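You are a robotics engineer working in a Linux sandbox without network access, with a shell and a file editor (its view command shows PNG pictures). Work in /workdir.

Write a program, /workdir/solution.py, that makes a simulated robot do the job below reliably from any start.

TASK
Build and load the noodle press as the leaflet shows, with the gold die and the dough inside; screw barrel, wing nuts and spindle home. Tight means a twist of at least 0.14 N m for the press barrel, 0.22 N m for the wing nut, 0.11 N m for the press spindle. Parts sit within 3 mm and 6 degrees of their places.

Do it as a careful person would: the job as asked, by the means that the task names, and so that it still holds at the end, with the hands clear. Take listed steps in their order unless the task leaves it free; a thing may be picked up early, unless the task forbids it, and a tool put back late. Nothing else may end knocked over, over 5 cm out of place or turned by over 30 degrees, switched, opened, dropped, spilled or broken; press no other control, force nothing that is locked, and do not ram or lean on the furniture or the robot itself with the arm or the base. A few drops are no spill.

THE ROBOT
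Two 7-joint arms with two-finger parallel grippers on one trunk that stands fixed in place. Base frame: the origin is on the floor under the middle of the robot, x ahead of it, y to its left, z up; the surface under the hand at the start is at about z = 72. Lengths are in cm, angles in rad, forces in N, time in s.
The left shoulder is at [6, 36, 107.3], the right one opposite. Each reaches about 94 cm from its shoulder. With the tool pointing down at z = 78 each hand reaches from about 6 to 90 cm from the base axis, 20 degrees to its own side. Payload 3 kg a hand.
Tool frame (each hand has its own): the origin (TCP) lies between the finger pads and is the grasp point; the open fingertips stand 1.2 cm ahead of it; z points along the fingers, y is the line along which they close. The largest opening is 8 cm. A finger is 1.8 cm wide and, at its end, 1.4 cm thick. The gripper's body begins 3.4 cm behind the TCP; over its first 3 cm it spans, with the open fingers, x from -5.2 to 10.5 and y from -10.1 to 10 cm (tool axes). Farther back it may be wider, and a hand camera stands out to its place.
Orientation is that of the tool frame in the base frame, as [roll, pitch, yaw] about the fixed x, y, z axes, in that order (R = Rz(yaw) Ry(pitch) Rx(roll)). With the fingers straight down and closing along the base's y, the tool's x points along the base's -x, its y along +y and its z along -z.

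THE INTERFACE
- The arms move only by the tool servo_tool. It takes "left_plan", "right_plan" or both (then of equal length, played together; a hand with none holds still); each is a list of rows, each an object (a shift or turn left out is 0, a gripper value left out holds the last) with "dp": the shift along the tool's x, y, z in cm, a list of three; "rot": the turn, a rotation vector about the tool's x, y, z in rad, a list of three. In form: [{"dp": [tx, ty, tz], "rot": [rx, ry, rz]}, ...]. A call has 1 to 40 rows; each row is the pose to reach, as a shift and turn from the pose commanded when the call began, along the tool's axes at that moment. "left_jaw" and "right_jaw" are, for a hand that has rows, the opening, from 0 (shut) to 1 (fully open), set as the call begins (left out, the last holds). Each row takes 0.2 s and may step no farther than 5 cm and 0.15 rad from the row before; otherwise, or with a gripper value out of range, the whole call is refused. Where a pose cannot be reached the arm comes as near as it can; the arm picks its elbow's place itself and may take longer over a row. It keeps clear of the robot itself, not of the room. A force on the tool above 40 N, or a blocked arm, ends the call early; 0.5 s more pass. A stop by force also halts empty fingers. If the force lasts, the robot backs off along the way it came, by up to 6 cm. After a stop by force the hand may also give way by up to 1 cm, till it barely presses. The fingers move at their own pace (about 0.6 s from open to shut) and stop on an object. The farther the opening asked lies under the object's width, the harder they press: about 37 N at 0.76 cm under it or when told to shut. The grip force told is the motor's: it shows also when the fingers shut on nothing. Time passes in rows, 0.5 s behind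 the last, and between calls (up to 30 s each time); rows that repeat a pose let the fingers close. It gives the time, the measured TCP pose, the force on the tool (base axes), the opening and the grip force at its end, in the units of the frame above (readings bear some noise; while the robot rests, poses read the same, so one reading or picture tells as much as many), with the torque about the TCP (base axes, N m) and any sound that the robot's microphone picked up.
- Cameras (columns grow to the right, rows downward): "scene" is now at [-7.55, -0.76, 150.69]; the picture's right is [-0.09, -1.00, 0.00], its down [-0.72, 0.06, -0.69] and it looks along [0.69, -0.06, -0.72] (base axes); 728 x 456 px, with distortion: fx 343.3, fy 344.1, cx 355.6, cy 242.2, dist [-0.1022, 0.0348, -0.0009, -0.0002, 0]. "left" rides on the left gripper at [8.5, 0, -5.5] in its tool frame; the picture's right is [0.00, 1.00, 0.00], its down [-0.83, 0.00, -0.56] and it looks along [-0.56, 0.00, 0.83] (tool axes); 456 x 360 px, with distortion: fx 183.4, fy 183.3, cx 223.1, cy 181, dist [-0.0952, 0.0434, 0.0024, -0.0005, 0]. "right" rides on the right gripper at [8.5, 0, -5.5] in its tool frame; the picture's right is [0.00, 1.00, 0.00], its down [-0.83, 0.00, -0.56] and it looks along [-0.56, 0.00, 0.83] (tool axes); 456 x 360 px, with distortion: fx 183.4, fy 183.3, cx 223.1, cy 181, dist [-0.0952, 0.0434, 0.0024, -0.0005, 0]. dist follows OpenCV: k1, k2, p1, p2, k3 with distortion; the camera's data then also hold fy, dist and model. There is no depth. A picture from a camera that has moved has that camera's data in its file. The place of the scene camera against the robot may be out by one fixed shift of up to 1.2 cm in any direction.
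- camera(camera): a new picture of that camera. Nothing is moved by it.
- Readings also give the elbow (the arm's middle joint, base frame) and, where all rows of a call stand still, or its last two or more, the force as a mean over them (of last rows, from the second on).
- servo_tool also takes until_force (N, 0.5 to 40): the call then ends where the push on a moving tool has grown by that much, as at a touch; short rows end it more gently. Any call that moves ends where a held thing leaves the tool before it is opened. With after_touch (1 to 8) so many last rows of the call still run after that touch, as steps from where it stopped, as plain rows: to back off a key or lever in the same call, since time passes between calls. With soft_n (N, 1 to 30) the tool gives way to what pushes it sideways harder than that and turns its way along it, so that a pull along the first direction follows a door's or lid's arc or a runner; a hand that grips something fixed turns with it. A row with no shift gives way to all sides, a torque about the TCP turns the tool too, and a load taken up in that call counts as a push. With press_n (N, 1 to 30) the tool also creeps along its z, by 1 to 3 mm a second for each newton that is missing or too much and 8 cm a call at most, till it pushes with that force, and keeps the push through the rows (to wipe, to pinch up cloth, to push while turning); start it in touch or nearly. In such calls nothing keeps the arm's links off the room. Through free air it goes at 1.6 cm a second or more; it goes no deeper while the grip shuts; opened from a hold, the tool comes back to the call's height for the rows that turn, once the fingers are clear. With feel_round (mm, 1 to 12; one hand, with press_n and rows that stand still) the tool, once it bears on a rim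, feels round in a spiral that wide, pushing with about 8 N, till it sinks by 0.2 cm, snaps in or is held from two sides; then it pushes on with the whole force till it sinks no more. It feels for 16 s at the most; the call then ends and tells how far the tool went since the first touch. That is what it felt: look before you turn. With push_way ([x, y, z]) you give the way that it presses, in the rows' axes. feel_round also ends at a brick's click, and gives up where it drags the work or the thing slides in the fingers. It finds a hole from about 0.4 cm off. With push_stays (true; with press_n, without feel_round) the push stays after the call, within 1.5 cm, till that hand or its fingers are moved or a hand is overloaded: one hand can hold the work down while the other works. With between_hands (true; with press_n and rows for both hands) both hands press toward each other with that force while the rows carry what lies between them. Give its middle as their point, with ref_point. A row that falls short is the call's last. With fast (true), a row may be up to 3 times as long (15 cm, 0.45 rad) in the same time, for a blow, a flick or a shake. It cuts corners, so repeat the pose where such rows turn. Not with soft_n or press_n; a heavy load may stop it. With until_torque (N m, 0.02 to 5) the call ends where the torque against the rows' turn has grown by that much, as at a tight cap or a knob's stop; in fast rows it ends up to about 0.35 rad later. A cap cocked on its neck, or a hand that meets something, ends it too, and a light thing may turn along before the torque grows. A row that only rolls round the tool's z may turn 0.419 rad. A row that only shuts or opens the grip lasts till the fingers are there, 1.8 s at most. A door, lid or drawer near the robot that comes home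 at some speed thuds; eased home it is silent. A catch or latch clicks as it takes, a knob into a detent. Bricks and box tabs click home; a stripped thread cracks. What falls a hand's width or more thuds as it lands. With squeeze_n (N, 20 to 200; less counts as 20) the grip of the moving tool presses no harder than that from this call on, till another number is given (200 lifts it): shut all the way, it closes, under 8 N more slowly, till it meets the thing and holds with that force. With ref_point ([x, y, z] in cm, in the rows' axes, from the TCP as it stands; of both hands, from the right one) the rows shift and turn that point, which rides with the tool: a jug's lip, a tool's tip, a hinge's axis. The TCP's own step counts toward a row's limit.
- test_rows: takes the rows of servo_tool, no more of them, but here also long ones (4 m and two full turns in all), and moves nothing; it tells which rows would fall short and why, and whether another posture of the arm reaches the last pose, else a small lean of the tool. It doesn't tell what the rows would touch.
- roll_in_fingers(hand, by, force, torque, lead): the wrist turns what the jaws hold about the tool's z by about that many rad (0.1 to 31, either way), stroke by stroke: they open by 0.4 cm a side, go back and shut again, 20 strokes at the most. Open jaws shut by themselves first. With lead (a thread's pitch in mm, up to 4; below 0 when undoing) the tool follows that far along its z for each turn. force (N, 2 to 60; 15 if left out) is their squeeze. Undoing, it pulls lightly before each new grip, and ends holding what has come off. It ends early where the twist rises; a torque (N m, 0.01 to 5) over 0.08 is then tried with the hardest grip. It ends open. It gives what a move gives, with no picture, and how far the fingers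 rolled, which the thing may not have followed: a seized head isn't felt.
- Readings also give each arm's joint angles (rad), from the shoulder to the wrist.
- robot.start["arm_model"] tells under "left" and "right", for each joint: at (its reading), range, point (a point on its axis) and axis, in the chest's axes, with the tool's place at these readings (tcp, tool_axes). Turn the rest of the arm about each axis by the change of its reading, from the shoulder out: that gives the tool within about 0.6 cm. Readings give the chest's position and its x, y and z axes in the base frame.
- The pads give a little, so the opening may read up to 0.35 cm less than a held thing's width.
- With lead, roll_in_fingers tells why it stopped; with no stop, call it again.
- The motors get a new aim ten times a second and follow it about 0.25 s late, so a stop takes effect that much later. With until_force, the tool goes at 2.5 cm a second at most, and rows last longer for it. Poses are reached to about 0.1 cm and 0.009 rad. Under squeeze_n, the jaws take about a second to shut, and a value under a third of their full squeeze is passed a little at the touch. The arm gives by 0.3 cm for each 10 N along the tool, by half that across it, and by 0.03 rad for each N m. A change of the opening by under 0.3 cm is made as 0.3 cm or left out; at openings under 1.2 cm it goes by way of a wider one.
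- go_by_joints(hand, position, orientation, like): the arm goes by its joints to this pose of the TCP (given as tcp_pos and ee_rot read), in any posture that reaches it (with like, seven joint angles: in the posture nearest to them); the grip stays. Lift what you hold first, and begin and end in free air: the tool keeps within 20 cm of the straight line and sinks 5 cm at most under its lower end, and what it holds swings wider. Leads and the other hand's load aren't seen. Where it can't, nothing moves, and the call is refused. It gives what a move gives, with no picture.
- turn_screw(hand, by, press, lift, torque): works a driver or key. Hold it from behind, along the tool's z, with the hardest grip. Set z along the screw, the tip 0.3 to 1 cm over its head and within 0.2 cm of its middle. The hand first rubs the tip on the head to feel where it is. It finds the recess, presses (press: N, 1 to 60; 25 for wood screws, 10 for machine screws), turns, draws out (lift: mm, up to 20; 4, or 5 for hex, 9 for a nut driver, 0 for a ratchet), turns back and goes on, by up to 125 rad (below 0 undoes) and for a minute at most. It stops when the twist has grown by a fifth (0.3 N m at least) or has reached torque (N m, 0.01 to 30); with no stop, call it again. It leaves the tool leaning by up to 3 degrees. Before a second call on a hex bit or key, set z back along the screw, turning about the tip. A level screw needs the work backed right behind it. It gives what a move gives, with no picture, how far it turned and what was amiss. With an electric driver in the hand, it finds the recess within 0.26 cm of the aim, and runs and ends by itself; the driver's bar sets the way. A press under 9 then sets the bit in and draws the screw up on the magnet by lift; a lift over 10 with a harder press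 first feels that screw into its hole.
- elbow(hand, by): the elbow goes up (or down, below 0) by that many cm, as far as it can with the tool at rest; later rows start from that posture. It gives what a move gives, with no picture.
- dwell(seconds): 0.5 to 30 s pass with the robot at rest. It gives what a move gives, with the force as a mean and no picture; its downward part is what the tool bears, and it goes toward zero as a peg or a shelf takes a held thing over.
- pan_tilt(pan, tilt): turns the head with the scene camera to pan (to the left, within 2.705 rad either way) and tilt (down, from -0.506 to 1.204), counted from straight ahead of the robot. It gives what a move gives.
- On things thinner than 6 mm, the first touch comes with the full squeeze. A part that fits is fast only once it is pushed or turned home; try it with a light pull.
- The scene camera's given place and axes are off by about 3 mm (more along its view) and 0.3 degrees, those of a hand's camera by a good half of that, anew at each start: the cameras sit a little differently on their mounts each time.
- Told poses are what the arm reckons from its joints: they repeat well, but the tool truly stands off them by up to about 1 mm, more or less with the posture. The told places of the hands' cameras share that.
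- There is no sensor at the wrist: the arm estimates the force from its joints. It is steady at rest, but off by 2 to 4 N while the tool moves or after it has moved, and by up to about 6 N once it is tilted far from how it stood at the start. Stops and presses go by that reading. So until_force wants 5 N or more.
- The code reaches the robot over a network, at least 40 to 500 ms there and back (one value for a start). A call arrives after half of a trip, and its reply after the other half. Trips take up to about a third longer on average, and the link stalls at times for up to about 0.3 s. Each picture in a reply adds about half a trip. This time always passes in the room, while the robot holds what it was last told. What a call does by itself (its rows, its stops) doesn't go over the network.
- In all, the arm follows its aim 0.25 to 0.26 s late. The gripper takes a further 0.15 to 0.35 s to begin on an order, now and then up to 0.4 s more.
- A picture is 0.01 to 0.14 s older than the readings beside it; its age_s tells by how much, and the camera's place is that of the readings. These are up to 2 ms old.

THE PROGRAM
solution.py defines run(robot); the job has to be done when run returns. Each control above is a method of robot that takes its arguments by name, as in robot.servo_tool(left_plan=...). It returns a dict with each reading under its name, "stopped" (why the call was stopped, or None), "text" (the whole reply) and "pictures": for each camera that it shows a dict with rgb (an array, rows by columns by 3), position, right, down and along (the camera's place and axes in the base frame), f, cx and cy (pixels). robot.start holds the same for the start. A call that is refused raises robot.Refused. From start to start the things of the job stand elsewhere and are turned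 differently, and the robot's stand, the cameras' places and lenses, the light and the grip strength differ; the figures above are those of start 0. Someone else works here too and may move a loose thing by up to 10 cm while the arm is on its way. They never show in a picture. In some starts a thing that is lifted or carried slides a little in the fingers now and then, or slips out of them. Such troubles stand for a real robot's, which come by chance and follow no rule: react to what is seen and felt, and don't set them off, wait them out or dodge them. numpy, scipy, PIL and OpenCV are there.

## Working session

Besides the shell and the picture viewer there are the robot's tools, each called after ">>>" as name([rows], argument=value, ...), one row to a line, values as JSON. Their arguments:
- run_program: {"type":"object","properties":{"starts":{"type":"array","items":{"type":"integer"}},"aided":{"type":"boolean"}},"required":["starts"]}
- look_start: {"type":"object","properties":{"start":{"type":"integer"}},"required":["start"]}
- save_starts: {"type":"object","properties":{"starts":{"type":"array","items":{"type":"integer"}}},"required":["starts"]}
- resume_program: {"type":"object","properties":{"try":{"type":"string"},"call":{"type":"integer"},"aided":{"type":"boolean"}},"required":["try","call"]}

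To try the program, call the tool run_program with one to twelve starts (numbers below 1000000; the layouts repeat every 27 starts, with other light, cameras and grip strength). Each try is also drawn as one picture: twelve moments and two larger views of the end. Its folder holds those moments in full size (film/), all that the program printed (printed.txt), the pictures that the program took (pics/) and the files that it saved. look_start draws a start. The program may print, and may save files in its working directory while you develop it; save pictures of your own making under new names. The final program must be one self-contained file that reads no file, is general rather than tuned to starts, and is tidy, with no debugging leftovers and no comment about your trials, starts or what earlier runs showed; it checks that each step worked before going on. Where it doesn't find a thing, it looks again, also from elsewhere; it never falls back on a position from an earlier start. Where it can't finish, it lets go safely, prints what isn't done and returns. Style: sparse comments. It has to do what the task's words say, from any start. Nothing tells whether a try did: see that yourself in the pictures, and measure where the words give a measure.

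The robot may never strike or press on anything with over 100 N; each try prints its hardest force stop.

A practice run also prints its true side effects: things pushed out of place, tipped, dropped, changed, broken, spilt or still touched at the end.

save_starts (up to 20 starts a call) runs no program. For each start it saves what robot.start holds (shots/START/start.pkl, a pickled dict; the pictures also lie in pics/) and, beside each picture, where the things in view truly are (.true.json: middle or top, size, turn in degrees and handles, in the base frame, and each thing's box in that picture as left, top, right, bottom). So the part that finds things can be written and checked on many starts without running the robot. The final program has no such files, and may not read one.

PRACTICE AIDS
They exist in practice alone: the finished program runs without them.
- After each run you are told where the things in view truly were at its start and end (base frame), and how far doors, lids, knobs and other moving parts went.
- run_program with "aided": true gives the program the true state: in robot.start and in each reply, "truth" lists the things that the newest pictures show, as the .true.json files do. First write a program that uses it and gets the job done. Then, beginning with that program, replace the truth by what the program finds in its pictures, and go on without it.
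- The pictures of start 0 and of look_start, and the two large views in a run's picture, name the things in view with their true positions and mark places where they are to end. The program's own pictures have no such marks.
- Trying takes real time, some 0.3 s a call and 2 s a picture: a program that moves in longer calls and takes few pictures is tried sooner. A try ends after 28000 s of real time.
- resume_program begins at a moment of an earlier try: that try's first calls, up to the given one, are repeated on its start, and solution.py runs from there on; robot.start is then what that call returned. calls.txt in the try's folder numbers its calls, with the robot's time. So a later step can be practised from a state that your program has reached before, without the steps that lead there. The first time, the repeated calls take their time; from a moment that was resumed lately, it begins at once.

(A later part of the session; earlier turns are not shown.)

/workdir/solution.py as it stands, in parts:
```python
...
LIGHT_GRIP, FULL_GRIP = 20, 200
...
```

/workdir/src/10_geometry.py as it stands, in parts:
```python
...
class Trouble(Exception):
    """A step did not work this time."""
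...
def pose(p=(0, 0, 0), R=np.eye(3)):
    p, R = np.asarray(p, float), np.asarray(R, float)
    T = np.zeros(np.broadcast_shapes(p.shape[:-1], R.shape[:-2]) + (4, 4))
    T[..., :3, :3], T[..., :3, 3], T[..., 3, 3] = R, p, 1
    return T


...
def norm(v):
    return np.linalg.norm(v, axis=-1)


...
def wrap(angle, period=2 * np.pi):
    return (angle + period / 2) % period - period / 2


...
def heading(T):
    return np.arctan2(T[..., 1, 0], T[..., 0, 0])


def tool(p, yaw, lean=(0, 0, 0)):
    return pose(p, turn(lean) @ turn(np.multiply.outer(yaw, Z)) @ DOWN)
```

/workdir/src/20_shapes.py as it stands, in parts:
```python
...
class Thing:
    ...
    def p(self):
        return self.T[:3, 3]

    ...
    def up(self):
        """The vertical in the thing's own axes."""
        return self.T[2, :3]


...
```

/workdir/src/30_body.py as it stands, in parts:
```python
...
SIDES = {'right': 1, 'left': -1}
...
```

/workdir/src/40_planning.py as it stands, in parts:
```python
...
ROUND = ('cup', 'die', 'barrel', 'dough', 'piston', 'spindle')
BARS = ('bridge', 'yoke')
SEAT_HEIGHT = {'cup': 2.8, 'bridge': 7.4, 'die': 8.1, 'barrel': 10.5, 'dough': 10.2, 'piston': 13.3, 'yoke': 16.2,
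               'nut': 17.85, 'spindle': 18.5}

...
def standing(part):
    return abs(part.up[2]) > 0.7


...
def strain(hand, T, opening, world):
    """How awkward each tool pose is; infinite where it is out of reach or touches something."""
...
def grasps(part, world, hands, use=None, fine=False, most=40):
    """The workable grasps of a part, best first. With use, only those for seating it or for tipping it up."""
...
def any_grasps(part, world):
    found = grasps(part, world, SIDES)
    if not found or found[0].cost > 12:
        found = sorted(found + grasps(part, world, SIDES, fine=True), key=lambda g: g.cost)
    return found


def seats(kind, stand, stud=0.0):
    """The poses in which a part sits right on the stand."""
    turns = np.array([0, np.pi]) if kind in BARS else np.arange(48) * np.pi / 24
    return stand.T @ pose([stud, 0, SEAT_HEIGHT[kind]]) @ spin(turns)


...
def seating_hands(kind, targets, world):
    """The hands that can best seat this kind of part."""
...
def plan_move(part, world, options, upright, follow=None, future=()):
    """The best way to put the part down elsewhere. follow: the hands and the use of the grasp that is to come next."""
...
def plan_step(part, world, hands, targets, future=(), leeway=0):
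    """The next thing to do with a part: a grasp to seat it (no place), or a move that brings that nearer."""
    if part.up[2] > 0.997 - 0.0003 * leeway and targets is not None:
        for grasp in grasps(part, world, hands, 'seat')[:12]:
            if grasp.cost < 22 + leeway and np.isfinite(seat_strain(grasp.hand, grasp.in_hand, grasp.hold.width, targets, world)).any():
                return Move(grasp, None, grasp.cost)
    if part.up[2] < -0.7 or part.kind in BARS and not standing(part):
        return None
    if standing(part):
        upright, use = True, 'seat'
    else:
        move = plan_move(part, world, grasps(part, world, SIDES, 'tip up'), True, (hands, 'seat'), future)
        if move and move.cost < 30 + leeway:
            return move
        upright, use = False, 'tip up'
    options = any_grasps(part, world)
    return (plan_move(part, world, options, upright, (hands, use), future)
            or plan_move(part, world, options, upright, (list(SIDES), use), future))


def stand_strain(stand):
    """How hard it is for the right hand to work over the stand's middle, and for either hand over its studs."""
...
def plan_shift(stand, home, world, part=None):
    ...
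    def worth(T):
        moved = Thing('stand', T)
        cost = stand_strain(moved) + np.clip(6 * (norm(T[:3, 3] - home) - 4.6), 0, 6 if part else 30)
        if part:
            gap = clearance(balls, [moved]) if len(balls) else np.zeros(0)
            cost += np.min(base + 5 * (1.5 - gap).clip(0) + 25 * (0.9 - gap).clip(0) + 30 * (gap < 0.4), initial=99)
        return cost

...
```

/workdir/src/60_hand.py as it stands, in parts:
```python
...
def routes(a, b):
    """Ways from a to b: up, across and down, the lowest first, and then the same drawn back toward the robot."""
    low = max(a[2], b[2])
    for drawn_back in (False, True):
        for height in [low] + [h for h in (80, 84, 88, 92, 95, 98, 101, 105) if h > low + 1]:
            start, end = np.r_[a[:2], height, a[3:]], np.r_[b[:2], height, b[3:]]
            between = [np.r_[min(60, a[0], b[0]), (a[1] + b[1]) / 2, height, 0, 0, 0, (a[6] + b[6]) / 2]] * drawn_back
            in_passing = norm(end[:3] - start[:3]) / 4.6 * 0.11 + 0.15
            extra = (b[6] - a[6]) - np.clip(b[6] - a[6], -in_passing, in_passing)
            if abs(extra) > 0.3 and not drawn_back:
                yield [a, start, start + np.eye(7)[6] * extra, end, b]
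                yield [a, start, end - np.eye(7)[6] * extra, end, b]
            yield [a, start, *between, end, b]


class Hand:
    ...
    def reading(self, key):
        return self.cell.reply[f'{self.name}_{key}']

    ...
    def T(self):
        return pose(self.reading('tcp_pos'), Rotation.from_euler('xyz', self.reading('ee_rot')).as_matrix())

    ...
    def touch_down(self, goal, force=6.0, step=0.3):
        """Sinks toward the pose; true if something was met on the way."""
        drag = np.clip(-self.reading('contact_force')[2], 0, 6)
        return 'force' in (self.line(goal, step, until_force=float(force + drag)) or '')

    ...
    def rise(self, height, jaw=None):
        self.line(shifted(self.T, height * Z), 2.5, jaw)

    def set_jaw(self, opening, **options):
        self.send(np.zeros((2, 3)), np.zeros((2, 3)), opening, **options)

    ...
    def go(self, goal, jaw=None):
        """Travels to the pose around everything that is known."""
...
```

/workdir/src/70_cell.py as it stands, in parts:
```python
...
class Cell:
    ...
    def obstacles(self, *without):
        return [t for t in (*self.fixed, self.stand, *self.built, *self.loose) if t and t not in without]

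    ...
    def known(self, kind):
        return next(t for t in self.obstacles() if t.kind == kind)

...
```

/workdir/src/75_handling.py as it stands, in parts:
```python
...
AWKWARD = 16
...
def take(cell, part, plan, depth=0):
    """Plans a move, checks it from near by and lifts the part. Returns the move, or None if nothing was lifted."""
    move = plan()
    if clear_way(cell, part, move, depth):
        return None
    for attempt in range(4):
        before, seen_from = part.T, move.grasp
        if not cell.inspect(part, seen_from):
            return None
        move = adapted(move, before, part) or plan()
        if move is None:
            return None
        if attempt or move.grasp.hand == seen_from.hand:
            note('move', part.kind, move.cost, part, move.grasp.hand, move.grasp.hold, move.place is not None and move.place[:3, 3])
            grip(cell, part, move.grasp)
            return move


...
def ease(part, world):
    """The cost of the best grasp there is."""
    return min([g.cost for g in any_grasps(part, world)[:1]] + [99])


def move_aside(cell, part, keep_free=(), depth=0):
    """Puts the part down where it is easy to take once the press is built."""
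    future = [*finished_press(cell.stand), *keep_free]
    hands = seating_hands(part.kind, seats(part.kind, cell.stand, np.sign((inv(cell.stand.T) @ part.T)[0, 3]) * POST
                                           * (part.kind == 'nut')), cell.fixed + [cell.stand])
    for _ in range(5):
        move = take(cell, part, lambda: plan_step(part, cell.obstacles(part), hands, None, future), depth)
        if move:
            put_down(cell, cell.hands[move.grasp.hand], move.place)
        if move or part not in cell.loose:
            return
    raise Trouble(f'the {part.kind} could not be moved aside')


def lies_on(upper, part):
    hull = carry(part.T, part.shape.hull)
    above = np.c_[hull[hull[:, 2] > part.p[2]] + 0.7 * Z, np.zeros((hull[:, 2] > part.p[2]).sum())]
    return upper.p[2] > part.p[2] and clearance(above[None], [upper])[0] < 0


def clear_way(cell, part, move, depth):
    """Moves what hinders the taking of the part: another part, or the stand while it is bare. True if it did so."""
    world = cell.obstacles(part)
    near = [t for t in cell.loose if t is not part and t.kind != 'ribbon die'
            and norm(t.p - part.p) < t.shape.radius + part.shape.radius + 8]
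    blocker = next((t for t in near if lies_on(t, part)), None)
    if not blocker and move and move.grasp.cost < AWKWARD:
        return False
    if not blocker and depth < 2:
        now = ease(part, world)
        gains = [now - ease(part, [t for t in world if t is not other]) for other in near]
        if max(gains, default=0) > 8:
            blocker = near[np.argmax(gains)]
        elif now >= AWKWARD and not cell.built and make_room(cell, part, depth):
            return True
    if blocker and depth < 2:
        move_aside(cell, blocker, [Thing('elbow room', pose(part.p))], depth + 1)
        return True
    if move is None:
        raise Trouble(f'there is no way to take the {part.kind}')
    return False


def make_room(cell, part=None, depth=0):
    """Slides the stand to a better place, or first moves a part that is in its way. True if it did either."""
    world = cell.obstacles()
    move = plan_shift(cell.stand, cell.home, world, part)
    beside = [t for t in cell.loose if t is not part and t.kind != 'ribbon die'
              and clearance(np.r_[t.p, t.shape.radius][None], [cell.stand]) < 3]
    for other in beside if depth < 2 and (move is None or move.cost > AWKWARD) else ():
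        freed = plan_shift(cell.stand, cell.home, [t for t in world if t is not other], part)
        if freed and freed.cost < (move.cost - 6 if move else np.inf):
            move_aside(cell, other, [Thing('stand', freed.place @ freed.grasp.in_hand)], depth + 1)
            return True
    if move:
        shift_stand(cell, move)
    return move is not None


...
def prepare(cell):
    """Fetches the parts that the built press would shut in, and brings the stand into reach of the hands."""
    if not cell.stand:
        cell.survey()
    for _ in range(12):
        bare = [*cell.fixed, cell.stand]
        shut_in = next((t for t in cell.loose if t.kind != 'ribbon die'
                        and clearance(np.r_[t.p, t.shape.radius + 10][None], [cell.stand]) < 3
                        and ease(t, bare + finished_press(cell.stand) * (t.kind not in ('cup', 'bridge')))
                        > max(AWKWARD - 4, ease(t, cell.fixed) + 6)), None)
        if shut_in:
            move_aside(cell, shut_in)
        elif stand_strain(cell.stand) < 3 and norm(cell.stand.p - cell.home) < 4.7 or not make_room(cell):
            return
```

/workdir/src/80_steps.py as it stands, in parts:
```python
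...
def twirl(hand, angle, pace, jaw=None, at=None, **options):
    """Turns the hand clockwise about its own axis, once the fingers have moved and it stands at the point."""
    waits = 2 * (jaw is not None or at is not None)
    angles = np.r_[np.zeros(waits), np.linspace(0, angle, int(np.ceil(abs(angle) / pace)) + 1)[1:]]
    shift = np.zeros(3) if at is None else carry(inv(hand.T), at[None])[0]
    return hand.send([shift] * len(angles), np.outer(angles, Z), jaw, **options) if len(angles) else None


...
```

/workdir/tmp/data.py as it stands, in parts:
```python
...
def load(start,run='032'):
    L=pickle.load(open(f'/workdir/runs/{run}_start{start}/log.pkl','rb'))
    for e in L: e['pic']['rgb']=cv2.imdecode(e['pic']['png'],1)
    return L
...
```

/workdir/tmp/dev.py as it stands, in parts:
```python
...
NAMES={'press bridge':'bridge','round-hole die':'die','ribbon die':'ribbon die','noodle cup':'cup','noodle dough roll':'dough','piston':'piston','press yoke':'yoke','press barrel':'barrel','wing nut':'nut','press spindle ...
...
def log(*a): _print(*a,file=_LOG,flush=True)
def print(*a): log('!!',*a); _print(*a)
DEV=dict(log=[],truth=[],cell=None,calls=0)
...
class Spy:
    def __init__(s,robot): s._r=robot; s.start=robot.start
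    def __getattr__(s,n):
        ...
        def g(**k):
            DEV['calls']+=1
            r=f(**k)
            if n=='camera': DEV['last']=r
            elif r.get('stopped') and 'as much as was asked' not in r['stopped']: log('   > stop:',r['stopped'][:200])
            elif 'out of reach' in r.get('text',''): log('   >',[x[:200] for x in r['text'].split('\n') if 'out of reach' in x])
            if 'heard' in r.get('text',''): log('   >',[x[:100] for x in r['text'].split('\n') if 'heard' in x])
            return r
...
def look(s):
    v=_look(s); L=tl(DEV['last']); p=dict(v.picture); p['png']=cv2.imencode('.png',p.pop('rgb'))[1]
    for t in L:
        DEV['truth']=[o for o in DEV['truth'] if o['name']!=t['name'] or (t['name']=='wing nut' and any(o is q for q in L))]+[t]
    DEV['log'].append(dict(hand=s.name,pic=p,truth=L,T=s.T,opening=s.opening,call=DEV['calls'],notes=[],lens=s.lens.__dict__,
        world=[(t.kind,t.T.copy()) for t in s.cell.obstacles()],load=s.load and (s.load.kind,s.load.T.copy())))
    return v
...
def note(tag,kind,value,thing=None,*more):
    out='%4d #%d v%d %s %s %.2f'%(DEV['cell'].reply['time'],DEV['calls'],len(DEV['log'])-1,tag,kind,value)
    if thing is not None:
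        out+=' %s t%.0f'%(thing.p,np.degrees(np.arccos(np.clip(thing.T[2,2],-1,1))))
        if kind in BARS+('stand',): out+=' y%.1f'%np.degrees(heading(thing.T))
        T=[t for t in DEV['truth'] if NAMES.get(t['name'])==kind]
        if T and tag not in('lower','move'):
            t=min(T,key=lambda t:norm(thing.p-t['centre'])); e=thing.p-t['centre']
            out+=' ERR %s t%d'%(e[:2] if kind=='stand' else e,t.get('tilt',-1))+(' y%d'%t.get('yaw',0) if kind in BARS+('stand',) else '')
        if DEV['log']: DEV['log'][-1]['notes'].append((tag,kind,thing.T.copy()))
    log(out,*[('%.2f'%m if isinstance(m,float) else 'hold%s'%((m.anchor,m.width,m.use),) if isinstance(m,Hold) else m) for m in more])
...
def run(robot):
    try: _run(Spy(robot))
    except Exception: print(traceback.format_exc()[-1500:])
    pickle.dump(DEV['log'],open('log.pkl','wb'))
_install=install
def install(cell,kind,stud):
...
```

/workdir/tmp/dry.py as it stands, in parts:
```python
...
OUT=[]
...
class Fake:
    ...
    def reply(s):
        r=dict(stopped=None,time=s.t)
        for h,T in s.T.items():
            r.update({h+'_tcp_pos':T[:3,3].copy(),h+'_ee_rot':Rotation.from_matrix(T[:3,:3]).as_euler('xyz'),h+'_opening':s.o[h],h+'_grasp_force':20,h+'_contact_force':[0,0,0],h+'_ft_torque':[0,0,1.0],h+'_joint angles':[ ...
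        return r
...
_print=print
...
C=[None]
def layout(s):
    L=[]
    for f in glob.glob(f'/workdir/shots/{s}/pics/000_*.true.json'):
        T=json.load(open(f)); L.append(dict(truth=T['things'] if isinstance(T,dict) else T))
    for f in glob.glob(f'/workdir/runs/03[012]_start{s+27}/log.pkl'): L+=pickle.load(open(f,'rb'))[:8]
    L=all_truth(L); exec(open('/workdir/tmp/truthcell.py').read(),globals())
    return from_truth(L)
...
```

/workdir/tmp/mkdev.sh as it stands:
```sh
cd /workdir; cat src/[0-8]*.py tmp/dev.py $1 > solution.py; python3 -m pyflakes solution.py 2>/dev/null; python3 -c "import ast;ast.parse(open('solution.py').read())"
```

```bash
cd /workdir && python3 - <<'E'
def sub(path,a,b):
    s=open(path).read(); assert s.count(a)==1,(path,a,s.count(a)); open(path,'w').write(s.replace(a,b))
sub('src/60_hand.py','''    low = max(a[2], b[2])
    for drawn_back in (False, True):
        for height in [low] + [h for h in (80, 84, 88, 92, 95, 98, 101, 105) if h > low + 1]:
            start, end = np.r_[a[:2], height, a[3:]], np.r_[b[:2], height, b[3:]]
            between = [np.r_[min(60, a[0], b[0]), (a[1] + b[1]) / 2, height, 0, 0, 0, (a[6] + b[6]) / 2]] * drawn_back
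''','''    low = max(min(a[2], b[2]), 82) if norm((a - b)[:2]) > 6 else max(a[2], b[2])
    for drawn_back in (False, True):
        for height in [low] + [h for h in (80, 84, 88, 92, 95, 98, 101, 105) if h > low + 1]:
            start, end = np.r_[a[:2], max(a[2], height), a[3:]], np.r_[b[:2], max(b[2], height), b[3:]]
            between = [np.r_[min(60, a[0], b[0]), (start + end)[1:3] / 2, 0, 0, 0, (a[6] + b[6]) / 2]] * drawn_back
''')
sub('src/40_planning.py','''        cost = stand_strain(moved) + np.clip(6 * (norm(T[:3, 3] - home) - 4.6), 0, 6 if part else 30)''','''        cost = stand_strain(moved) + (norm(T[:3, 3] - home) > STAND_LEEWAY) * (6 if part else 30)''')
sub('src/40_planning.py',"BARS = ('bridge', 'yoke')\n","BARS = ('bridge', 'yoke')\nSTAND_LEEWAY = 4.3\n")
sub('src/75_handling.py',"norm(cell.stand.p - cell.home) < 4.7","norm(cell.stand.p - cell.home) < STAND_LEEWAY + 0.3")
E
cat > tmp/t.py <<'E'
import sys
s=int(sys.argv[1]); sys.argv=sys.argv[:1]; __name__='x'
exec(open('/workdir/tmp/dry.py').read())
W=layout(s); r=Fake()
_p=persist
def persist(cell,name,action):
    try: action(); return True
    except Trouble as e:
        _print(OUT); _print(traceback.format_exc()[-900:]); raise SystemError
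try: run(r)
except SystemError: pass
cell=C[0]
for t in cell.obstacles(): _print(t.kind,t.p,'%.0f'%np.degrees(heading(t.T)),t.up)
for h in cell.hands.values(): _print(h.name,h.p,h.yaw,h.load and h.load.kind)
if s==4:
    part=cell.known('bridge'); w=cell.obstacles(part); g=any_grasps(part,w); _print(len(g),[(x.hand,x.cost,x.hold.anchor) for x in g[:8]])
if s==22:
    part=cell.known('spindle'); w=cell.obstacles(part); g=grasps(part,w,SIDES,'tip up'); _print(len(g),[(x.hand,x.cost,x.T[:3,0],x.T[:3,2]) for x in g[:8]])
    tg=seats('spindle',cell.stand); hands=seating_hands('spindle',tg,w); _print(hands)
    _print(plan_move(part,w,g,True,(hands,'seat')),plan_move(part,w,g,True))
E
for s in 4 22 24; do python3 tmp/t.py $s; done
```

```text
['SHIFT[-0. -4.]', 'barrel(89,-12):r13>(66,-20)', 'SHIFT[-2.  5.]', 'nut(87,-4):r24>(61,6)', 'cup(71,-41):r1>(66,-36)', 'cup(66,-36):r1']
ecent call last):
  File "/workdir/tmp/t.py", line 7, in persist
    try: action(); return True
         ~~~~~~^^
  File "/workdir/src/80_steps.py", line 208, in <lambda>
    while to_do and persist(cell, to_do[0][0], lambda: install(cell, *to_do[0])):
                                                       ~~~~~~~^^^^^^^^^^^^^^^^^
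  File "/workdir/src/80_steps.py", line 143, in install
    hand = bring(cell, kind, stud)
  File "/workdir/src/75_handling.py", line 148, in bring
    move = take(cell, part, lambda: plan_step(part, cell.obstacles(part), hands, targets, leeway=10 * moves))
  File "/workdir/src/75_handling.py", line 24, in take
    if clear_way(cell, part, move, depth):
       ~~~~~~~~~^^^^^^^^^^^^^^^^^^^^^^^^^
  File "/workdir/src/75_handling.py", line 209, in clear_way
    raise Trouble(f'there is no way to take the {part.kind}')
x.Trouble: there is no way to take the bridge

board [73.  -8.  72.6] -90 [0. 0. 1.]
rails [78.  13.5 72.6] -90 [0. 0. 1.]
block [ 82.5 -34.   72.6] -90 [0. 0. 1.]
leaflet [97.3 -1.  72. ] -98 [0. 0. 1.]
stand [76.1 -7.  72.6] -85 [0. 0. 1.]
cup [76.1 -7.  75.4] -70 [-0.  0.  1.]
bridge [82.  13.5 74.6] -90 [0. 0. 1.]
die [62.4  0.1 73.1] 101 [0. 0. 1.]
dough [ 73.1 -31.5  74.2] 106 [0. 0. 1.]
piston [ 56.9 -26.1  73.8] 178 [-0.3 -0.   1. ]
yoke [65.8  5.4 73.2] -87 [0. 0. 1.]
nut [ 59.9 -16.1  73.4] -155 [0. 1. 0.]
spindle [61.8 -8.7 74.5] -58 [0. 1. 0.]
ribbon die [64.  17.  73.1] -90 [0. 0. 1.]
barrel [ 65.7 -19.6  75.5] 60 [-0. -0.  1.]
nut [60.5  6.5 73.4] -141 [-0.3  0.9 -0. ]
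right [76.1 -7.  82.1] -0.6947382761967037 None
left [ 38.  47. 101.] 4.440892098500626e-16 None
28 [('left', np.float64(1.9437411290383955), (0, 0, 0)), ('left', np.float64(1.9437411290383955), (0, 0, 0)), ('left', np.float64(2.112509255463057), (0, 0, 0)), ('left', np.float64(2.112509255463057), (0, 0, 0)), ('left', np.float64(2.670167642739471), (0, 0, 0)), ('left', np.float64(3.1738108896789754), (0, 0, 0)), ('left', np.float64(3.1738108896789754), (0, 0, 0)), ('left', np.float64(3.5301387504956283), (-2.5, 0, 0))]
['SHIFT[-2. -2.]', 'nut(69,8):r14>(61,11)', 'cup(79,-32):r1>(72,-26)', 'cup(72,-26):r1', 'bridge(82,24):l0', 'die(63,16):r1', 'barrel(70,-18):r2', '[2.3]', 'dough(59,-12):r0', 'piston(61,-28):r2', 'yoke(64,23):l2', 'nut(66,-8):r10>(65,-17)', 'nut(64,-17):r16>(65,-4)', 'nut(65,-4):r0', '[5.2]', 'nut(60,11):l16>(65,5)', 'nut(65,5):l0', '[5.2]', 'spindle(88,-26):r5>(72,-17)', 'spindle(72,-17):r1>(70,-17)', 'spindle(72,-17):r1>(70,-17)', 'spindle(72,-17):r1>(70,-17)', 'spindle(72,-17):r1>(70,-17)', 'spindle(72,-17):r1>(70,-17)', 'spindle(72,-17):r1>(70,-17)', 'spindle(72,-17):r1>(70,-17)', 'spindle(72,-17):r1>(70,-17)']
Traceback (most recent call last):
  File "/workdir/tmp/t.py", line 7, in persist
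    try: action(); return True
         ~~~~~~^^
  File "/workdir/src/80_steps.py", line 208, in <lambda>
    while to_do and persist(cell, to_do[0][0], lambda: install(cell, *to_do[0])):
                                                       ~~~~~~~^^^^^^^^^^^^^^^^^
  File "/workdir/src/80_steps.py", line 143, in install
    hand = bring(cell, kind, stud)
  File "/workdir/src/75_handling.py", line 153, in bring
    raise Trouble(f'the {kind} could not be taken the right way')
x.Trouble: the spindle could not be taken the right way

board [73.   2.  72.6] -90 [0. 0. 1.]
rails [78.  23.5 72.6] -90 [0. 0. 1.]
block [ 82.5 -24.   72.6] -90 [0. 0. 1.]
stand [76.2 -0.  72.6] -96 [0. 0. 1.]
cup [76.2 -0.  75.4] -171 [0. 0. 1.]
bridge [76.2 -0.  80. ] -96 [0. 0. 1.]
die [76.2 -0.  80.7] 114 [-0.  0.  1.]
barrel [76.2 -0.  83.1] -141 [0. 0. 1.]
dough [76.2 -0.  82.8] 121 [0. 0. 1.]
piston [76.2 -0.  85.9] -81 [0. 0. 1.]
yoke [76.2 -0.  88.8] -96 [ 0. -0.  1.]
nut [75.5 -7.  90.4] -66 [-0.  0.  1.]
nut [77.   6.9 90.4] 159 [ 0. -0.  1.]
ribbon die [64.  27.  73.1] -90 [0. 0. 1.]
spindle [ 72.2 -16.8  74.5] -81 [0. 1. 0.]
right [ 69.8 -17.2  79.6] 3.298672286269141 None
left [ 38.  47. 101.] -1.7104610553359862 None
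3 [('left', np.float64(1.0), array([0.7, 0.1, 0.7]), array([ 0.7,  0.1, -0.7])), ('left', np.float64(1.4200926733497568), array([0.7, 0.1, 0.7]), array([ 0.7,  0.1, -0.7])), ('left', np.float64(3.8475885507288723), array([0.6, 0.1, 0.8]), array([ 0.8,  0.1, -0.6]))]
['right', 'left']
None None
board [73.  -8.  72.6] -90 [0. 0. 1.]
rails [78.  13.5 72.6] -90 [0. 0. 1.]
block [ 82.5 -34.   72.6] -90 [0. 0. 1.]
stand [76.4 -9.9 72.6] -82 [0. 0. 1.]
cup [76.4 -9.9 75.4] 105 [0. 0. 1.]
bridge [76.4 -9.9 80. ] 98 [0. 0. 1.]
die [76.4 -9.9 80.7] 8 [ 0. -0.  1.]
barrel [76.4 -9.9 83.1] -60 [-0. -0.  1.]
dough [76.4 -9.9 82.8] -30 [0. 0. 1.]
piston [76.4 -9.9 85.9] 128 [0. 0. 1.]
yoke [76.4 -9.9 88.8] 98 [ 0. -0.  1.]
nut [ 77.4 -16.9  90.4] -75 [-0. -0.  1.]
nut [75.5 -3.  90.4] -60 [-0.  0.  1.]
spindle [76.4 -9.9 91.1] 53 [-0. -0.  1.]
ribbon die [63.9 17.1 73.1] -90 [0. 0. 1.]
right [ 38. -47. 101.] -0.6828466311007736 None
left [ 38.  47. 101.] -0.35000000000000037 None
```

```bash
cd /workdir && python3 - <<'E'
def sub(path,a,b):
    s=open(path).read(); assert s.count(a)==1,(path,a,s.count(a)); open(path,'w').write(s.replace(a,b))
H='src/75_handling.py'
sub(H,'''    move = plan()
    if clear_way(cell, part, move, depth):''','''    move = plan(cell.obstacles(part))
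    if clear_way(cell, part, plan, move, depth):''')
sub(H,"or plan()\n","or plan(cell.obstacles(part))\n")
sub(H,"lambda: plan_step(part, cell.obstacles(part), hands, targets, leeway=10 * moves))","lambda world: plan_step(part, world, hands, targets, leeway=10 * moves))")
sub(H,"lambda: plan_step(part, cell.obstacles(part), hands, None, future), depth)","lambda world: plan_step(part, world, hands, None, future), depth)")
s=open(H).read()
a=s.index('def clear_way'); b=s.index('def make_room')
s=s[:a]+'''def clear_way(cell, part, plan, move, depth):
    """Moves what hinders the plan for the part: another part, or the stand while it is bare. True if it did so."""
    others = [t for t in cell.loose if t is not part and t.kind != 'ribbon die'] if depth < 2 else []
    keep_free = [Thing('elbow room', pose(part.p))]
    for other in others:
        if lies_on(other, part):
            move_aside(cell, other, keep_free, depth + 1)
            return True
    if move and move.grasp.cost < AWKWARD + 6 * (part.kind == 'nut'):
        return False
    if not cell.built and depth < 2 and ease(part, [*cell.fixed, cell.stand]) >= AWKWARD and make_room(cell, part, depth):
        return True
    near = [t for t in others if not move or norm(t.p - part.p) < t.shape.radius + part.shape.radius + 8]
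    plans = [(plan(cell.obstacles(part, other)), other) for other in near]
    freed, other = min((p for p in plans if p[0]), key=lambda p: p[0].cost + 5 * (p[1].kind in BARS), default=(None, None))
    if freed and (not move or freed.grasp.cost < move.grasp.cost - 8):
        if freed.place is not None:
            resting = freed.place @ freed.grasp.in_hand
            keep_free += [Thing(part.kind, resting), Thing('elbow room', pose(resting[:3, 3]))]
        move_aside(cell, other, keep_free, depth + 1)
        return True
    if not move:
        raise Trouble(f'there is no way to take the {part.kind}')
    return False


'''+s[b:]
open(H,'w').write(s)
sub('src/40_planning.py','''    if part.up[2] < -0.7 or part.kind in BARS and not standing(part):
        return None
''','''    if part.up[2] < -0.7 or part.kind in BARS and not standing(part):
        return None
    if part.kind == 'spindle':
        hands = ['right' if next(t for t in world if t.kind == 'block').p[1] < 0 else 'left']
''')
sub('src/40_planning.py','''            or plan_move(part, world, options, upright, (list(SIDES), use), future))''','''            or plan_move(part, world, options, upright, (list(SIDES), use), future) if not leeway or part.kind != 'spindle' else None)''') if 0 else None
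E
cat > tmp/dryall.sh <<'E'
cd /workdir; export OMP_NUM_THREADS=1 OPENBLAS_NUM_THREADS=1
python3 tmp/dry.py 0 2 4 6 8 10 12 14 16 18 20 22 24 26 > tmp/p1.txt 2>&1 &
python3 tmp/dry.py 1 3 5 7 9 11 13 15 17 19 21 25 > tmp/p2.txt 2>&1; wait
E
bash tmp/dryall.sh; cat tmp/p1.txt tmp/p2.txt | sed 's/ \[[0-9.]*\]//g; s/!!The press is built and loaded./OK/' | awk '{ if ($0 ~ /reach|REFUSED|SHIFT|!!|EXC|needs/) print; else print $1,$3,$NF }'
```

```text
0 y0 2 off [-1.3 -2. ] 504s cpu 5s die(87,12):l9>(66,21) SHIFT[-2. -2.] cup(61,2):r1 bridge(82,24):l0 die(66,21):l1 barrel(66,-31):r1>(66,-26) barrel(66,-26):r2 dough(86,-14):r4>(75,-21) dough(75,-21):r0 piston(75,-12):r3>(72,-15) piston(72,-15):r2 yoke(73,24):l0 nut(65,14):r15>(64,13) nut(64,14):r0 nut(56,16):l20>(66,6) nut(67,6):l0 spindle(88,-30):r10>(74,-24) spindle(74,-24):r4>(82,-24) spindle(82,-24):r0 OK
2 y0 -3 off [-1.9  3.7] 493s cpu 16s yoke(80,18):l4>(63,-15) SHIFT[-4.  4.] nut(87,-9):r16>(63,-32) cup(85,-35):r4 bridge(64,15):r4 die(64,14):r1 barrel(74,-32):r2 dough(57,-30):r1>(67,-28) dough(67,-28):r0 piston(57,-16):r2>(70,-19) piston(70,-19):r2 yoke(63,-15):r0 nut(63,-1):r2>(61,-0) nut(60,-0):r13>(60,1) nut(60,1):r0 nut(63,-32):r14>(65,-13) nut(65,-13):l0 spindle(91,-16):r15>(82,-29) spindle(82,-29):r0 OK
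4 y0 -8 off [-1.4  1. ] 575s cpu 20s SHIFT[-0. -4.] barrel(89,-12):r13>(66,-20) SHIFT[-2.  5.] nut(87,-4):r24>(61,6) cup(71,-41):r1>(66,-36) cup(66,-36):r1 barrel(66,-20):r3>(64,-34) bridge(82,14):l15>(66,-20) bridge(66,-20):r0 die(62,0):r2 barrel(64,-34):r2 dough(73,-32):r0 piston(57,-26):r1>(61,-25) piston(61,-25):r2 yoke(66,5):r2 nut(60,-16):r6>(61,-21) nut(61,-21):l14>(60,-22) nut(60,-22):r0 nut(60,6):r12>(60,6) nut(60,6):r0 spindle(62,-9):r1>(63,-9) spindle(63,-9):r4>(82,-34) spindle(82,-34):r0 OK
6 -3 OK
8 y0 2 off [-1.2 -4. ] 488s cpu 13s SHIFT[ 0. -4.] SHIFT[-2. -0.] cup(70,-26):r1 bridge(82,24):l0 die(73,22):l1 barrel(61,-25):r2 dough(85,-36):r3 piston(62,-12):r2 yoke(90,14):l34>(64,16) yoke(64,14):r0 nut(75,-16):r24>(65,-5) nut(65,-5):r0 nut(70,1):r15>(62,1) nut(62,2):l0 spindle(85,-15):r15>(73,-24) spindle(75,-26):r4>(82,-24) spindle(82,-24):r0 OK
10 -3 OK
12 -13 OK
14 -3 OK
16 -8 OK
18 -3 OK
20 -3 OK
22 y0 2 off [-1.3 -2. ] 475s cpu 6s SHIFT[-2. -2.] nut(69,8):r14>(61,11) cup(79,-32):r1>(72,-26) cup(72,-26):r1 bridge(82,24):l0 die(63,16):r1 barrel(70,-18):r2 dough(59,-12):r0 piston(61,-28):r2 yoke(64,23):l2 nut(66,-8):r10>(65,-17) nut(64,-17):r16>(65,-4) nut(65,-4):r0 nut(60,11):l16>(65,5) nut(65,5):l0 spindle(88,-26):r5>(75,-23) spindle(75,-23):r4>(82,-24) spindle(82,-24):r0 OK
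24 y0 -8 off [-1.1 -1.9] 503s cpu 10s SHIFT[-2. -2.] nut(86,-8):r22>(64,3) cup(65,-39):r1 bridge(82,14):l19>(64,-12) bridge(64,-12):r1 die(70,11):l3>(64,-2) die(64,-2):r1 barrel(73,-26):r2 dough(61,-8):r0 piston(71,-40):r2 yoke(63,11):r0 nut(62,-16):l15>(63,-17) nut(63,-17):r0 nut(64,4):r4>(62,4) nut(62,4):r15>(61,4) nut(62,4):r0 spindle(82,-43):r4>(66,-36) spindle(64,-37):r4>(82,-34) spindle(82,-34):r0 OK
26 y0 -8 off [-0. -4.] 529s cpu 7s SHIFT[-0. -4.] dough(88,-11):r8>(67,-12) cup(58,-40):r1 bridge(82,14):l11>(62,-24) bridge(62,-24):r0 die(66,8):r1 barrel(87,-39):r3>(74,-36) barrel(74,-36):r2 dough(67,-12):r0 piston(57,-2):r1>(61,-2) piston(60,-2):r2 yoke(73,14):l2>(63,-11) yoke(63,-11):r0 nut(68,0):l28>(66,1) nut(67,1):r0 nut(59,4):l15>(63,1) nut(63,1):r0 spindle(76,-48):r1>(68,-37) spindle(68,-37):r4>(82,-34) spindle(82,-34):r0 OK
1 y0 -3 off [-1.  -2.9] 542s cpu 10s SHIFT[-2. -3.] nut(89,6):l24>(63,2) reach-1.3 reach-0.9 cup(59,-30):r1 bridge(82,18):l7>(63,-20) bridge(63,-20):r0 die(67,6):r1 barrel(87,-36):r3>(75,-25) barrel(75,-25):r2 dough(56,-14):r0 piston(59,-8):r2 yoke(64,18):l2>(68,9) yoke(68,9):r0 nut(68,-8):r7>(61,-6) nut(61,-6):l15>(60,-6) nut(60,-6):r0 nut(63,1):l14>(64,0) nut(64,0):r0 spindle(72,-33):r1>(71,-30) spindle(71,-31):r4>(82,-29) spindle(82,-29):r0 OK
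3 -3 OK
5 y0 -8 off [-2.1  2.7] 493s cpu 6s SHIFT[-4.  3.] reach-0.6 cup(89,-13):r12>(74,-36) cup(74,-36):r1 bridge(82,14):l0 die(87,14):l7>(66,-18) die(66,-18):r1 barrel(60,-1):r2 dough(61,-11):r0 piston(69,-24):r2 yoke(63,10):r3>(67,-24) yoke(67,-24):r0 nut(67,-0):r11>(62,-22) nut(62,-21):r16>(61,-22) nut(62,-21):r0 nut(76,15):l5>(75,14) nut(75,14):l17>(64,2) nut(64,2):l0 spindle(85,-45):r3>(82,-34) spindle(82,-34):r0 OK
7 y0 -8 off [-0.9 -3.9] 498s cpu 9s SHIFT[-2. -4.] nut(90,-9):r26>(60,-14) cup(64,-41):r1>(64,-36) cup(64,-36):r1 bridge(82,14):l16>(64,-21) bridge(64,-21):r0 die(63,-4):r1 barrel(85,-24):r6 dough(58,-31):r0 piston(57,-20):r1>(60,-20) piston(60,-20):r2 yoke(65,4):r0 nut(61,-14):l23>(60,-14) nut(60,-14):r0 nut(56,8):l19>(63,2) nut(64,2):r0 spindle(76,-37):r1>(63,-36) spindle(63,-36):r5>(82,-34) spindle(82,-34):r0 OK
9 -3 OK
11 y0 -3 off [-2.1 -2.7] 502s cpu 8s SHIFT[-4. -3.] die(87,4):l12>(66,-10) barrel(89,-15):r10>(64,-17) cup(71,-30):r1 bridge(82,18):l0 die(66,-10):r1 barrel(64,-17):r2 dough(58,-23):r0 piston(76,-21):r2 yoke(73,18):l2 nut(82,-20):r13>(62,-19) nut(62,-19):l14>(61,-19) nut(62,-19):r0 nut(69,11):r19>(62,14) nut(62,14):r0 spindle(69,-23):r1>(62,-23) spindle(62,-23):r5>(82,-29) spindle(82,-29):r0 OK
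13 -3 OK
15 y0 -3 off [-2.2  1.8] 490s cpu 10s SHIFT[-4.  2.] spindle(88,-9):r13>(73,-26) cup(69,-37):r1>(67,-31) cup(67,-31):r1 bridge(82,18):l0 yoke(66,12):l7>(63,-14) die(64,14):r1 barrel(84,-22):r5 dough(72,-20):r0 piston(84,-42):r3 yoke(63,-16):r0 nut(65,6):r5>(62,7) nut(62,7):r17>(61,7) nut(62,7):r0 nut(78,-32):r6>(63,-28) nut(63,-28):l13>(60,-13) nut(60,-13):l0 spindle(75,-25):r4>(82,-29) spindle(82,-29):r0 OK
17 -8 OK
19 y0 -3 off [-1.1  0.9] 464s cpu 12s SHIFT[-2.  1.] nut(87,-12):r20>(69,-33) cup(82,-24):r1 bridge(82,18):l0 die(67,-1):r5 barrel(80,-39):r2 dough(70,-43):r0 piston(65,-8):r2 yoke(73,18):l0 nut(68,-32):r15>(73,-22) nut(73,-22):r0 nut(90,12):l25>(78,19) nut(79,19):l17>(64,1) nut(64,1):l0 spindle(63,-17):r1>(64,-17) spindle(64,-17):r4>(82,-29) spindle(82,-29):r0 OK
21 y0 -3 off [-0. -3.] 570s cpu 26s cup(79,-18):r1>(76,-25) SHIFT[ 0. -5.] spindle(87,-7):r13>(64,-0) SHIFT[-0.  2.] cup(76,-25):r1 bridge(82,18):l19>(66,-23) bridge(66,-23):r0 die(66,13):r3 barrel(66,-7):r2 dough(67,-14):r0 piston(89,-33):r6>(75,-29) piston(75,-29):r2 yoke(73,18):l8>(66,13) yoke(66,13):r0 nut(63,-15):r5>(62,-22) nut(62,-22):r16>(61,-22) nut(62,-22):r0 nut(64,8):l8>(64,13) nut(64,13):r15>(64,13) nut(64,13):l0 spindle(64,-0):r4>(82,-29) spindle(82,-29):r0 OK
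25 -3 OK
```

```bash
cd /workdir && python3 - <<'E'
def sub(path,a,b):
    s=open(path).read(); assert s.count(a)==1,(path,a,s.count(a)); open(path,'w').write(s.replace(a,b))
sub('tmp/dev.py',"s._r=robot; s.start=robot.start","s._r=robot; s.start=robot.start; s.Refused=robot.Refused")
sub('tmp/dev.py',"T=[t for t in DEV['truth'] if NAMES.get(t['name'])==kind]\n        if T and tag not in('lower','move'):","T=[t for t in DEV['truth'] if NAMES.get(t['name'])==kind]\n        if T and tag not in('lower','felt','move'):")
sub('tmp/dev.py',"+(' y%d'%t.get('yaw',0) if kind in BARS+('stand',) else '')","+(' y%d'%t.get('yaw',0) if kind in BARS+('stand','nut','spindle') else '')")
sub('tmp/dev.py',"    pickle.dump(DEV['log'],open('log.pkl','wb'))","""    pickle.dump(DEV['log'],open('log.pkl','wb'))
    _print('end at %d s'%DEV['cell'].reply['time'])""")
E
cat > tmp/x.py <<'E'
_withdraw=withdraw
def withdraw(cell):
    try:
        if len(cell.built)==10:
            h=cell.hands['right']; h.look(); log('FINAL',[(t['name'],t['centre'],t.get('tilt')) for t in DEV['truth'] if t['name'] in NAMES])
            for kind,name,dz,turn_ in (('spindle','press spindle',2.8,np.pi/2),('nut','wing nut',0.5,0)):
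                part=cell.known(kind); t=min([t for t in DEV['truth'] if t['name']==name],key=lambda t:norm(part.p-t['centre']))
                yaw=wrap(np.radians(t['yaw']),np.pi/3 if kind=='spindle' else np.pi)
                p=np.r_[part.p[:2],t['centre'][2]+dz]
                if kind=='nut' and strain('right',tool(p,np.array([yaw])),4.7,cell.obstacles(part))[0]>50: continue
                h.go(tool(p+4*Z,yaw),5.4); h.touch_down(tool(p,yaw),9); h.set_jaw(0,squeeze_n=FULL_GRIP); out=[]
                for i in range(22):
                    twirl(h,0.03,0.1); out.append('%.2f/%.2f%s'%(h.twist,h.opening,' CRACK' if 'crack' in cell.reply['text'] else ''))
                    if 'crack' in cell.reply['text']: break
                log('OVER',kind,h.reading('grasp_force'),' '.join(out)); h.set_jaw(5.4); h.rise(6); h.look()
                log([(t['name'],t['centre'],t.get('yaw')) for t in DEV['truth'] if t['name']==name])
    except Trouble as e: print('over',e)
    _withdraw(cell)
E
bash tmp/mkdev.sh tmp/x.py
```

```text
(no output)
```

>>> run_program(starts=[6,9,11,14], aided=true)

```text
start 6: the program ran to its end; ended at 1603 s after 759 calls; force stops 0; side effects: none; picture: runs/035_start6/film.png
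truly, at the start (base frame, cm): press bridge middle [82.0, 18.5, 74.6], turned -90.0 degrees; round-hole die middle [68.6, 11.6, 73.1], turned -84.0 degrees; noodle cup middle [66.7, -18.4, 74.4], turned 114.0 degrees; noodle dough roll middle [64.6, -38.9, 73.6], turned -96.0 degrees; piston middle [74.7, -29.7, 74.1], turned -58.0 degrees; press yoke middle [64.2, 15.6, 73.8], turned -180.0 degrees; press barrel middle [75.5, -18.2, 75.5], turned -142.0 degrees; wing nut middle [64.0, 5.9, 73.4], turned 12.0 degrees; wing nut middle [59.2, -36.3, 72.8], turned -173.0 degrees; press spindle middle [85.5, -24.4, 74.5], turned -155.0 degrees; ribbon die middle [64.0, 22.0, 73.1], turned -90.0 degrees; noodle press kit board middle [73.0, -3.0, 73.7], turned -90.0 degrees; press stand middle [77.5, -3.0, 81.7], turned -90.0 degrees
truly, at the end (base frame, cm): press bridge middle [78.3, -3.0, 80.0], turned 80.0 degrees; noodle cup middle [78.2, -2.9, 75.4], turned -70.0 degrees; piston middle [78.3, -3.0, 85.9], turned -33.0 degrees; press yoke middle [78.3, -3.0, 88.8], turned 81.0 degrees; press barrel middle [78.3, -3.0, 83.1], turned 47.0 degrees; wing nut middle [77.1, -9.8, 90.4], turned -5.0 degrees; wing nut middle [79.4, 4.0, 90.4], turned 44.0 degrees; press spindle middle [78.3, -3.0, 90.6], turned 69.0 degrees; pasta roller crank middle [26.9, -79.9, 88.2], turned to -0.0 degrees (shut 0.0, open 360.0)
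truly, parts that move: pasta roller crank turns from 0 (shut) to 360 (open) degrees: -0 at the start, -0 to -0 on the way, -0 at the end
dough: the dough slipped out of the fingers
nut: the nut could not be taken the right way
nut: the nut could not be taken the right way
nut: the nut could not be taken the right way
nut: the nut could not be taken the right way
nut: the nut could not be taken the right way
The press is built and loaded.
end at 1603 s

start 9: the program ran to its end; ended at 1320 s after 602 calls; force stops 1, the hardest at 40 N; side effects: none; picture: runs/035_start9/film.png
truly, at the start (base frame, cm): press bridge middle [83.0, 17.1, 74.6], turned 148.0 degrees; round-hole die middle [68.7, 12.0, 73.1], turned -113.0 degrees; noodle cup middle [60.3, -9.6, 74.4], turned -107.0 degrees; noodle dough roll middle [58.4, -31.0, 74.2], turned 105.0 degrees; piston middle [67.7, -13.9, 74.1], turned 123.0 degrees; press yoke middle [65.4, 16.1, 73.9], turned 89.0 degrees; press barrel middle [89.4, -34.1, 75.2], turned -178.0 degrees; wing nut middle [71.4, 18.5, 73.4], turned 82.0 degrees; wing nut middle [72.3, -31.1, 73.4], turned 49.0 degrees; press spindle middle [79.9, -38.2, 73.9], turned 16.0 degrees; ribbon die middle [64.0, 22.0, 73.1], turned -90.0 degrees; noodle press kit board middle [73.0, -3.0, 73.7], turned -90.0 degrees; press stand middle [77.5, -3.0, 81.7], turned -90.0 degrees
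truly, at the end (base frame, cm): press bridge middle [76.8, -2.8, 80.0], turned -102.0 degrees; noodle cup middle [76.8, -2.8, 75.4], turned 56.0 degrees; piston middle [76.8, -2.8, 85.9], turned 136.0 degrees; press yoke middle [76.7, -2.8, 88.8], turned 78.0 degrees; press barrel middle [76.8, -2.8, 83.1], turned -91.0 degrees; wing nut middle [78.2, 4.1, 90.4], turned -138.0 degrees; wing nut middle [75.4, -9.6, 90.4], turned -15.0 degrees; press spindle middle [76.7, -2.8, 90.6], turned 13.0 degrees; pasta roller crank middle [26.9, -79.9, 88.2], turned to -0.0 degrees (shut 0.0, open 360.0)
truly, parts that move: pasta roller crank turns from 0 (shut) to 360 (open) degrees: -0 at the start, -0 to -0 on the way, -0 at the end
nut: the fingers did not close on the nut as planned
nut: the nut could not be taken the right way
The press is built and loaded.
end at 1320 s

start 11: the program ran to its end; ended at 1177 s after 545 calls; force stops 0; side effects: none; picture: runs/035_start11/film.png
truly, at the start (base frame, cm): press bridge middle [82.0, 18.5, 74.6], turned -90.0 degrees; round-hole die middle [86.9, 3.6, 73.1], turned 170.0 degrees; noodle cup middle [70.6, -30.3, 74.4], turned 71.0 degrees; noodle dough roll middle [58.3, -23.2, 74.2], turned -2.0 degrees; piston middle [75.5, -20.8, 74.1], turned 13.0 degrees; press yoke middle [73.0, 18.5, 74.4], turned -90.0 degrees; press barrel middle [89.1, -14.6, 75.3], turned -90.0 degrees; wing nut middle [69.3, 11.4, 73.4], turned -89.0 degrees; wing nut middle [81.9, -19.7, 73.4], turned -173.0 degrees; press spindle middle [69.3, -22.7, 74.5], turned 87.0 degrees; ribbon die middle [64.0, 22.0, 73.1], turned -90.0 degrees; press stand middle [77.5, -3.0, 81.7], turned -90.0 degrees;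 noodle press kit board middle [73.0, -3.0, 73.7], turned -90.0 degrees
truly, at the end (base frame, cm): press bridge middle [75.5, -5.1, 80.0], turned -74.0 degrees; noodle cup middle [75.6, -5.2, 75.4], turned 123.0 degrees; piston middle [75.5, -5.1, 85.9], turned 44.0 degrees; press yoke middle [75.4, -5.0, 88.8], turned -73.0 degrees; press barrel middle [75.5, -5.1, 83.1], turned -113.0 degrees; wing nut middle [61.6, 11.2, 73.6], turned -125.0 degrees; wing nut middle [62.7, -18.8, 73.6], turned 87.0 degrees; press spindle middle [69.3, -22.7, 74.5], turned 87.0 degrees; pasta roller crank middle [26.9, -79.9, 88.2], turned to -0.0 degrees (shut 0.0, open 360.0)
truly, parts that move: pasta roller crank turns from 0 (shut) to 360 (open) degrees: -0 at the start, -0 to -0 on the way, -0 at the end
nut: the nut could not be taken the right way
nut: the nut could not be taken the right way
nut: the arm did not get there
nut: the arm did not get there
nut: the arm did not get there
nut: the arm did not get there
nut: the arm did not get there
Not done: nut, nut, spindle
end at 1177 s

start 14: the program ran to its end; ended at 877 s after 480 calls; force stops 0; side effects: none; picture: runs/035_start14/film.png
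truly, at the start (base frame, cm): press bridge middle [82.0, 18.5, 74.6], turned -90.0 degrees; round-hole die middle [62.8, 6.8, 73.1], turned 60.0 degrees; noodle cup middle [58.2, -35.9, 74.3], turned -144.0 degrees; noodle dough roll middle [74.1, -31.7, 74.2], turned -74.0 degrees; piston middle [63.3, -20.6, 74.1], turned 68.0 degrees; press yoke middle [73.0, 18.5, 74.4], turned -90.0 degrees; press barrel middle [71.0, -25.3, 75.5], turned 10.0 degrees; wing nut middle [67.4, -0.4, 73.4], turned 39.0 degrees; wing nut middle [56.4, -11.0, 72.8], turned 143.0 degrees; press spindle middle [91.0, -35.6, 73.9], turned 161.0 degrees; ribbon die middle [64.0, 22.0, 73.1], turned -90.0 degrees; noodle press kit board middle [73.0, -3.0, 73.7], turned -90.0 degrees; press stand middle [77.5, -3.0, 81.7], turned -90.0 degrees
truly, at the end (base frame, cm): press bridge middle [78.1, -3.4, 80.0], turned 78.0 degrees; noodle cup middle [78.1, -3.4, 75.4], turned 37.0 degrees; piston middle [78.1, -3.5, 85.9], turned 74.0 degrees; press yoke middle [78.0, -3.5, 88.8], turned -102.0 degrees; press barrel middle [78.1, -3.4, 83.1], turned -164.0 degrees; wing nut middle [76.6, -10.3, 90.4], turned -18.0 degrees; wing nut middle [79.5, 3.5, 90.6], turned 112.0 degrees; press spindle middle [78.0, -3.5, 90.6], turned 51.0 degrees; pasta roller crank middle [26.9, -79.9, 88.2], turned to -0.0 degrees (shut 0.0, open 360.0)
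truly, parts that move: pasta roller crank turns from 0 (shut) to 360 (open) degrees: -0 at the start, -0 to -0 on the way, -0 at the end
nut: the fingers did not close on the nut as planned
The press is built and loaded.
end at 877 s
```

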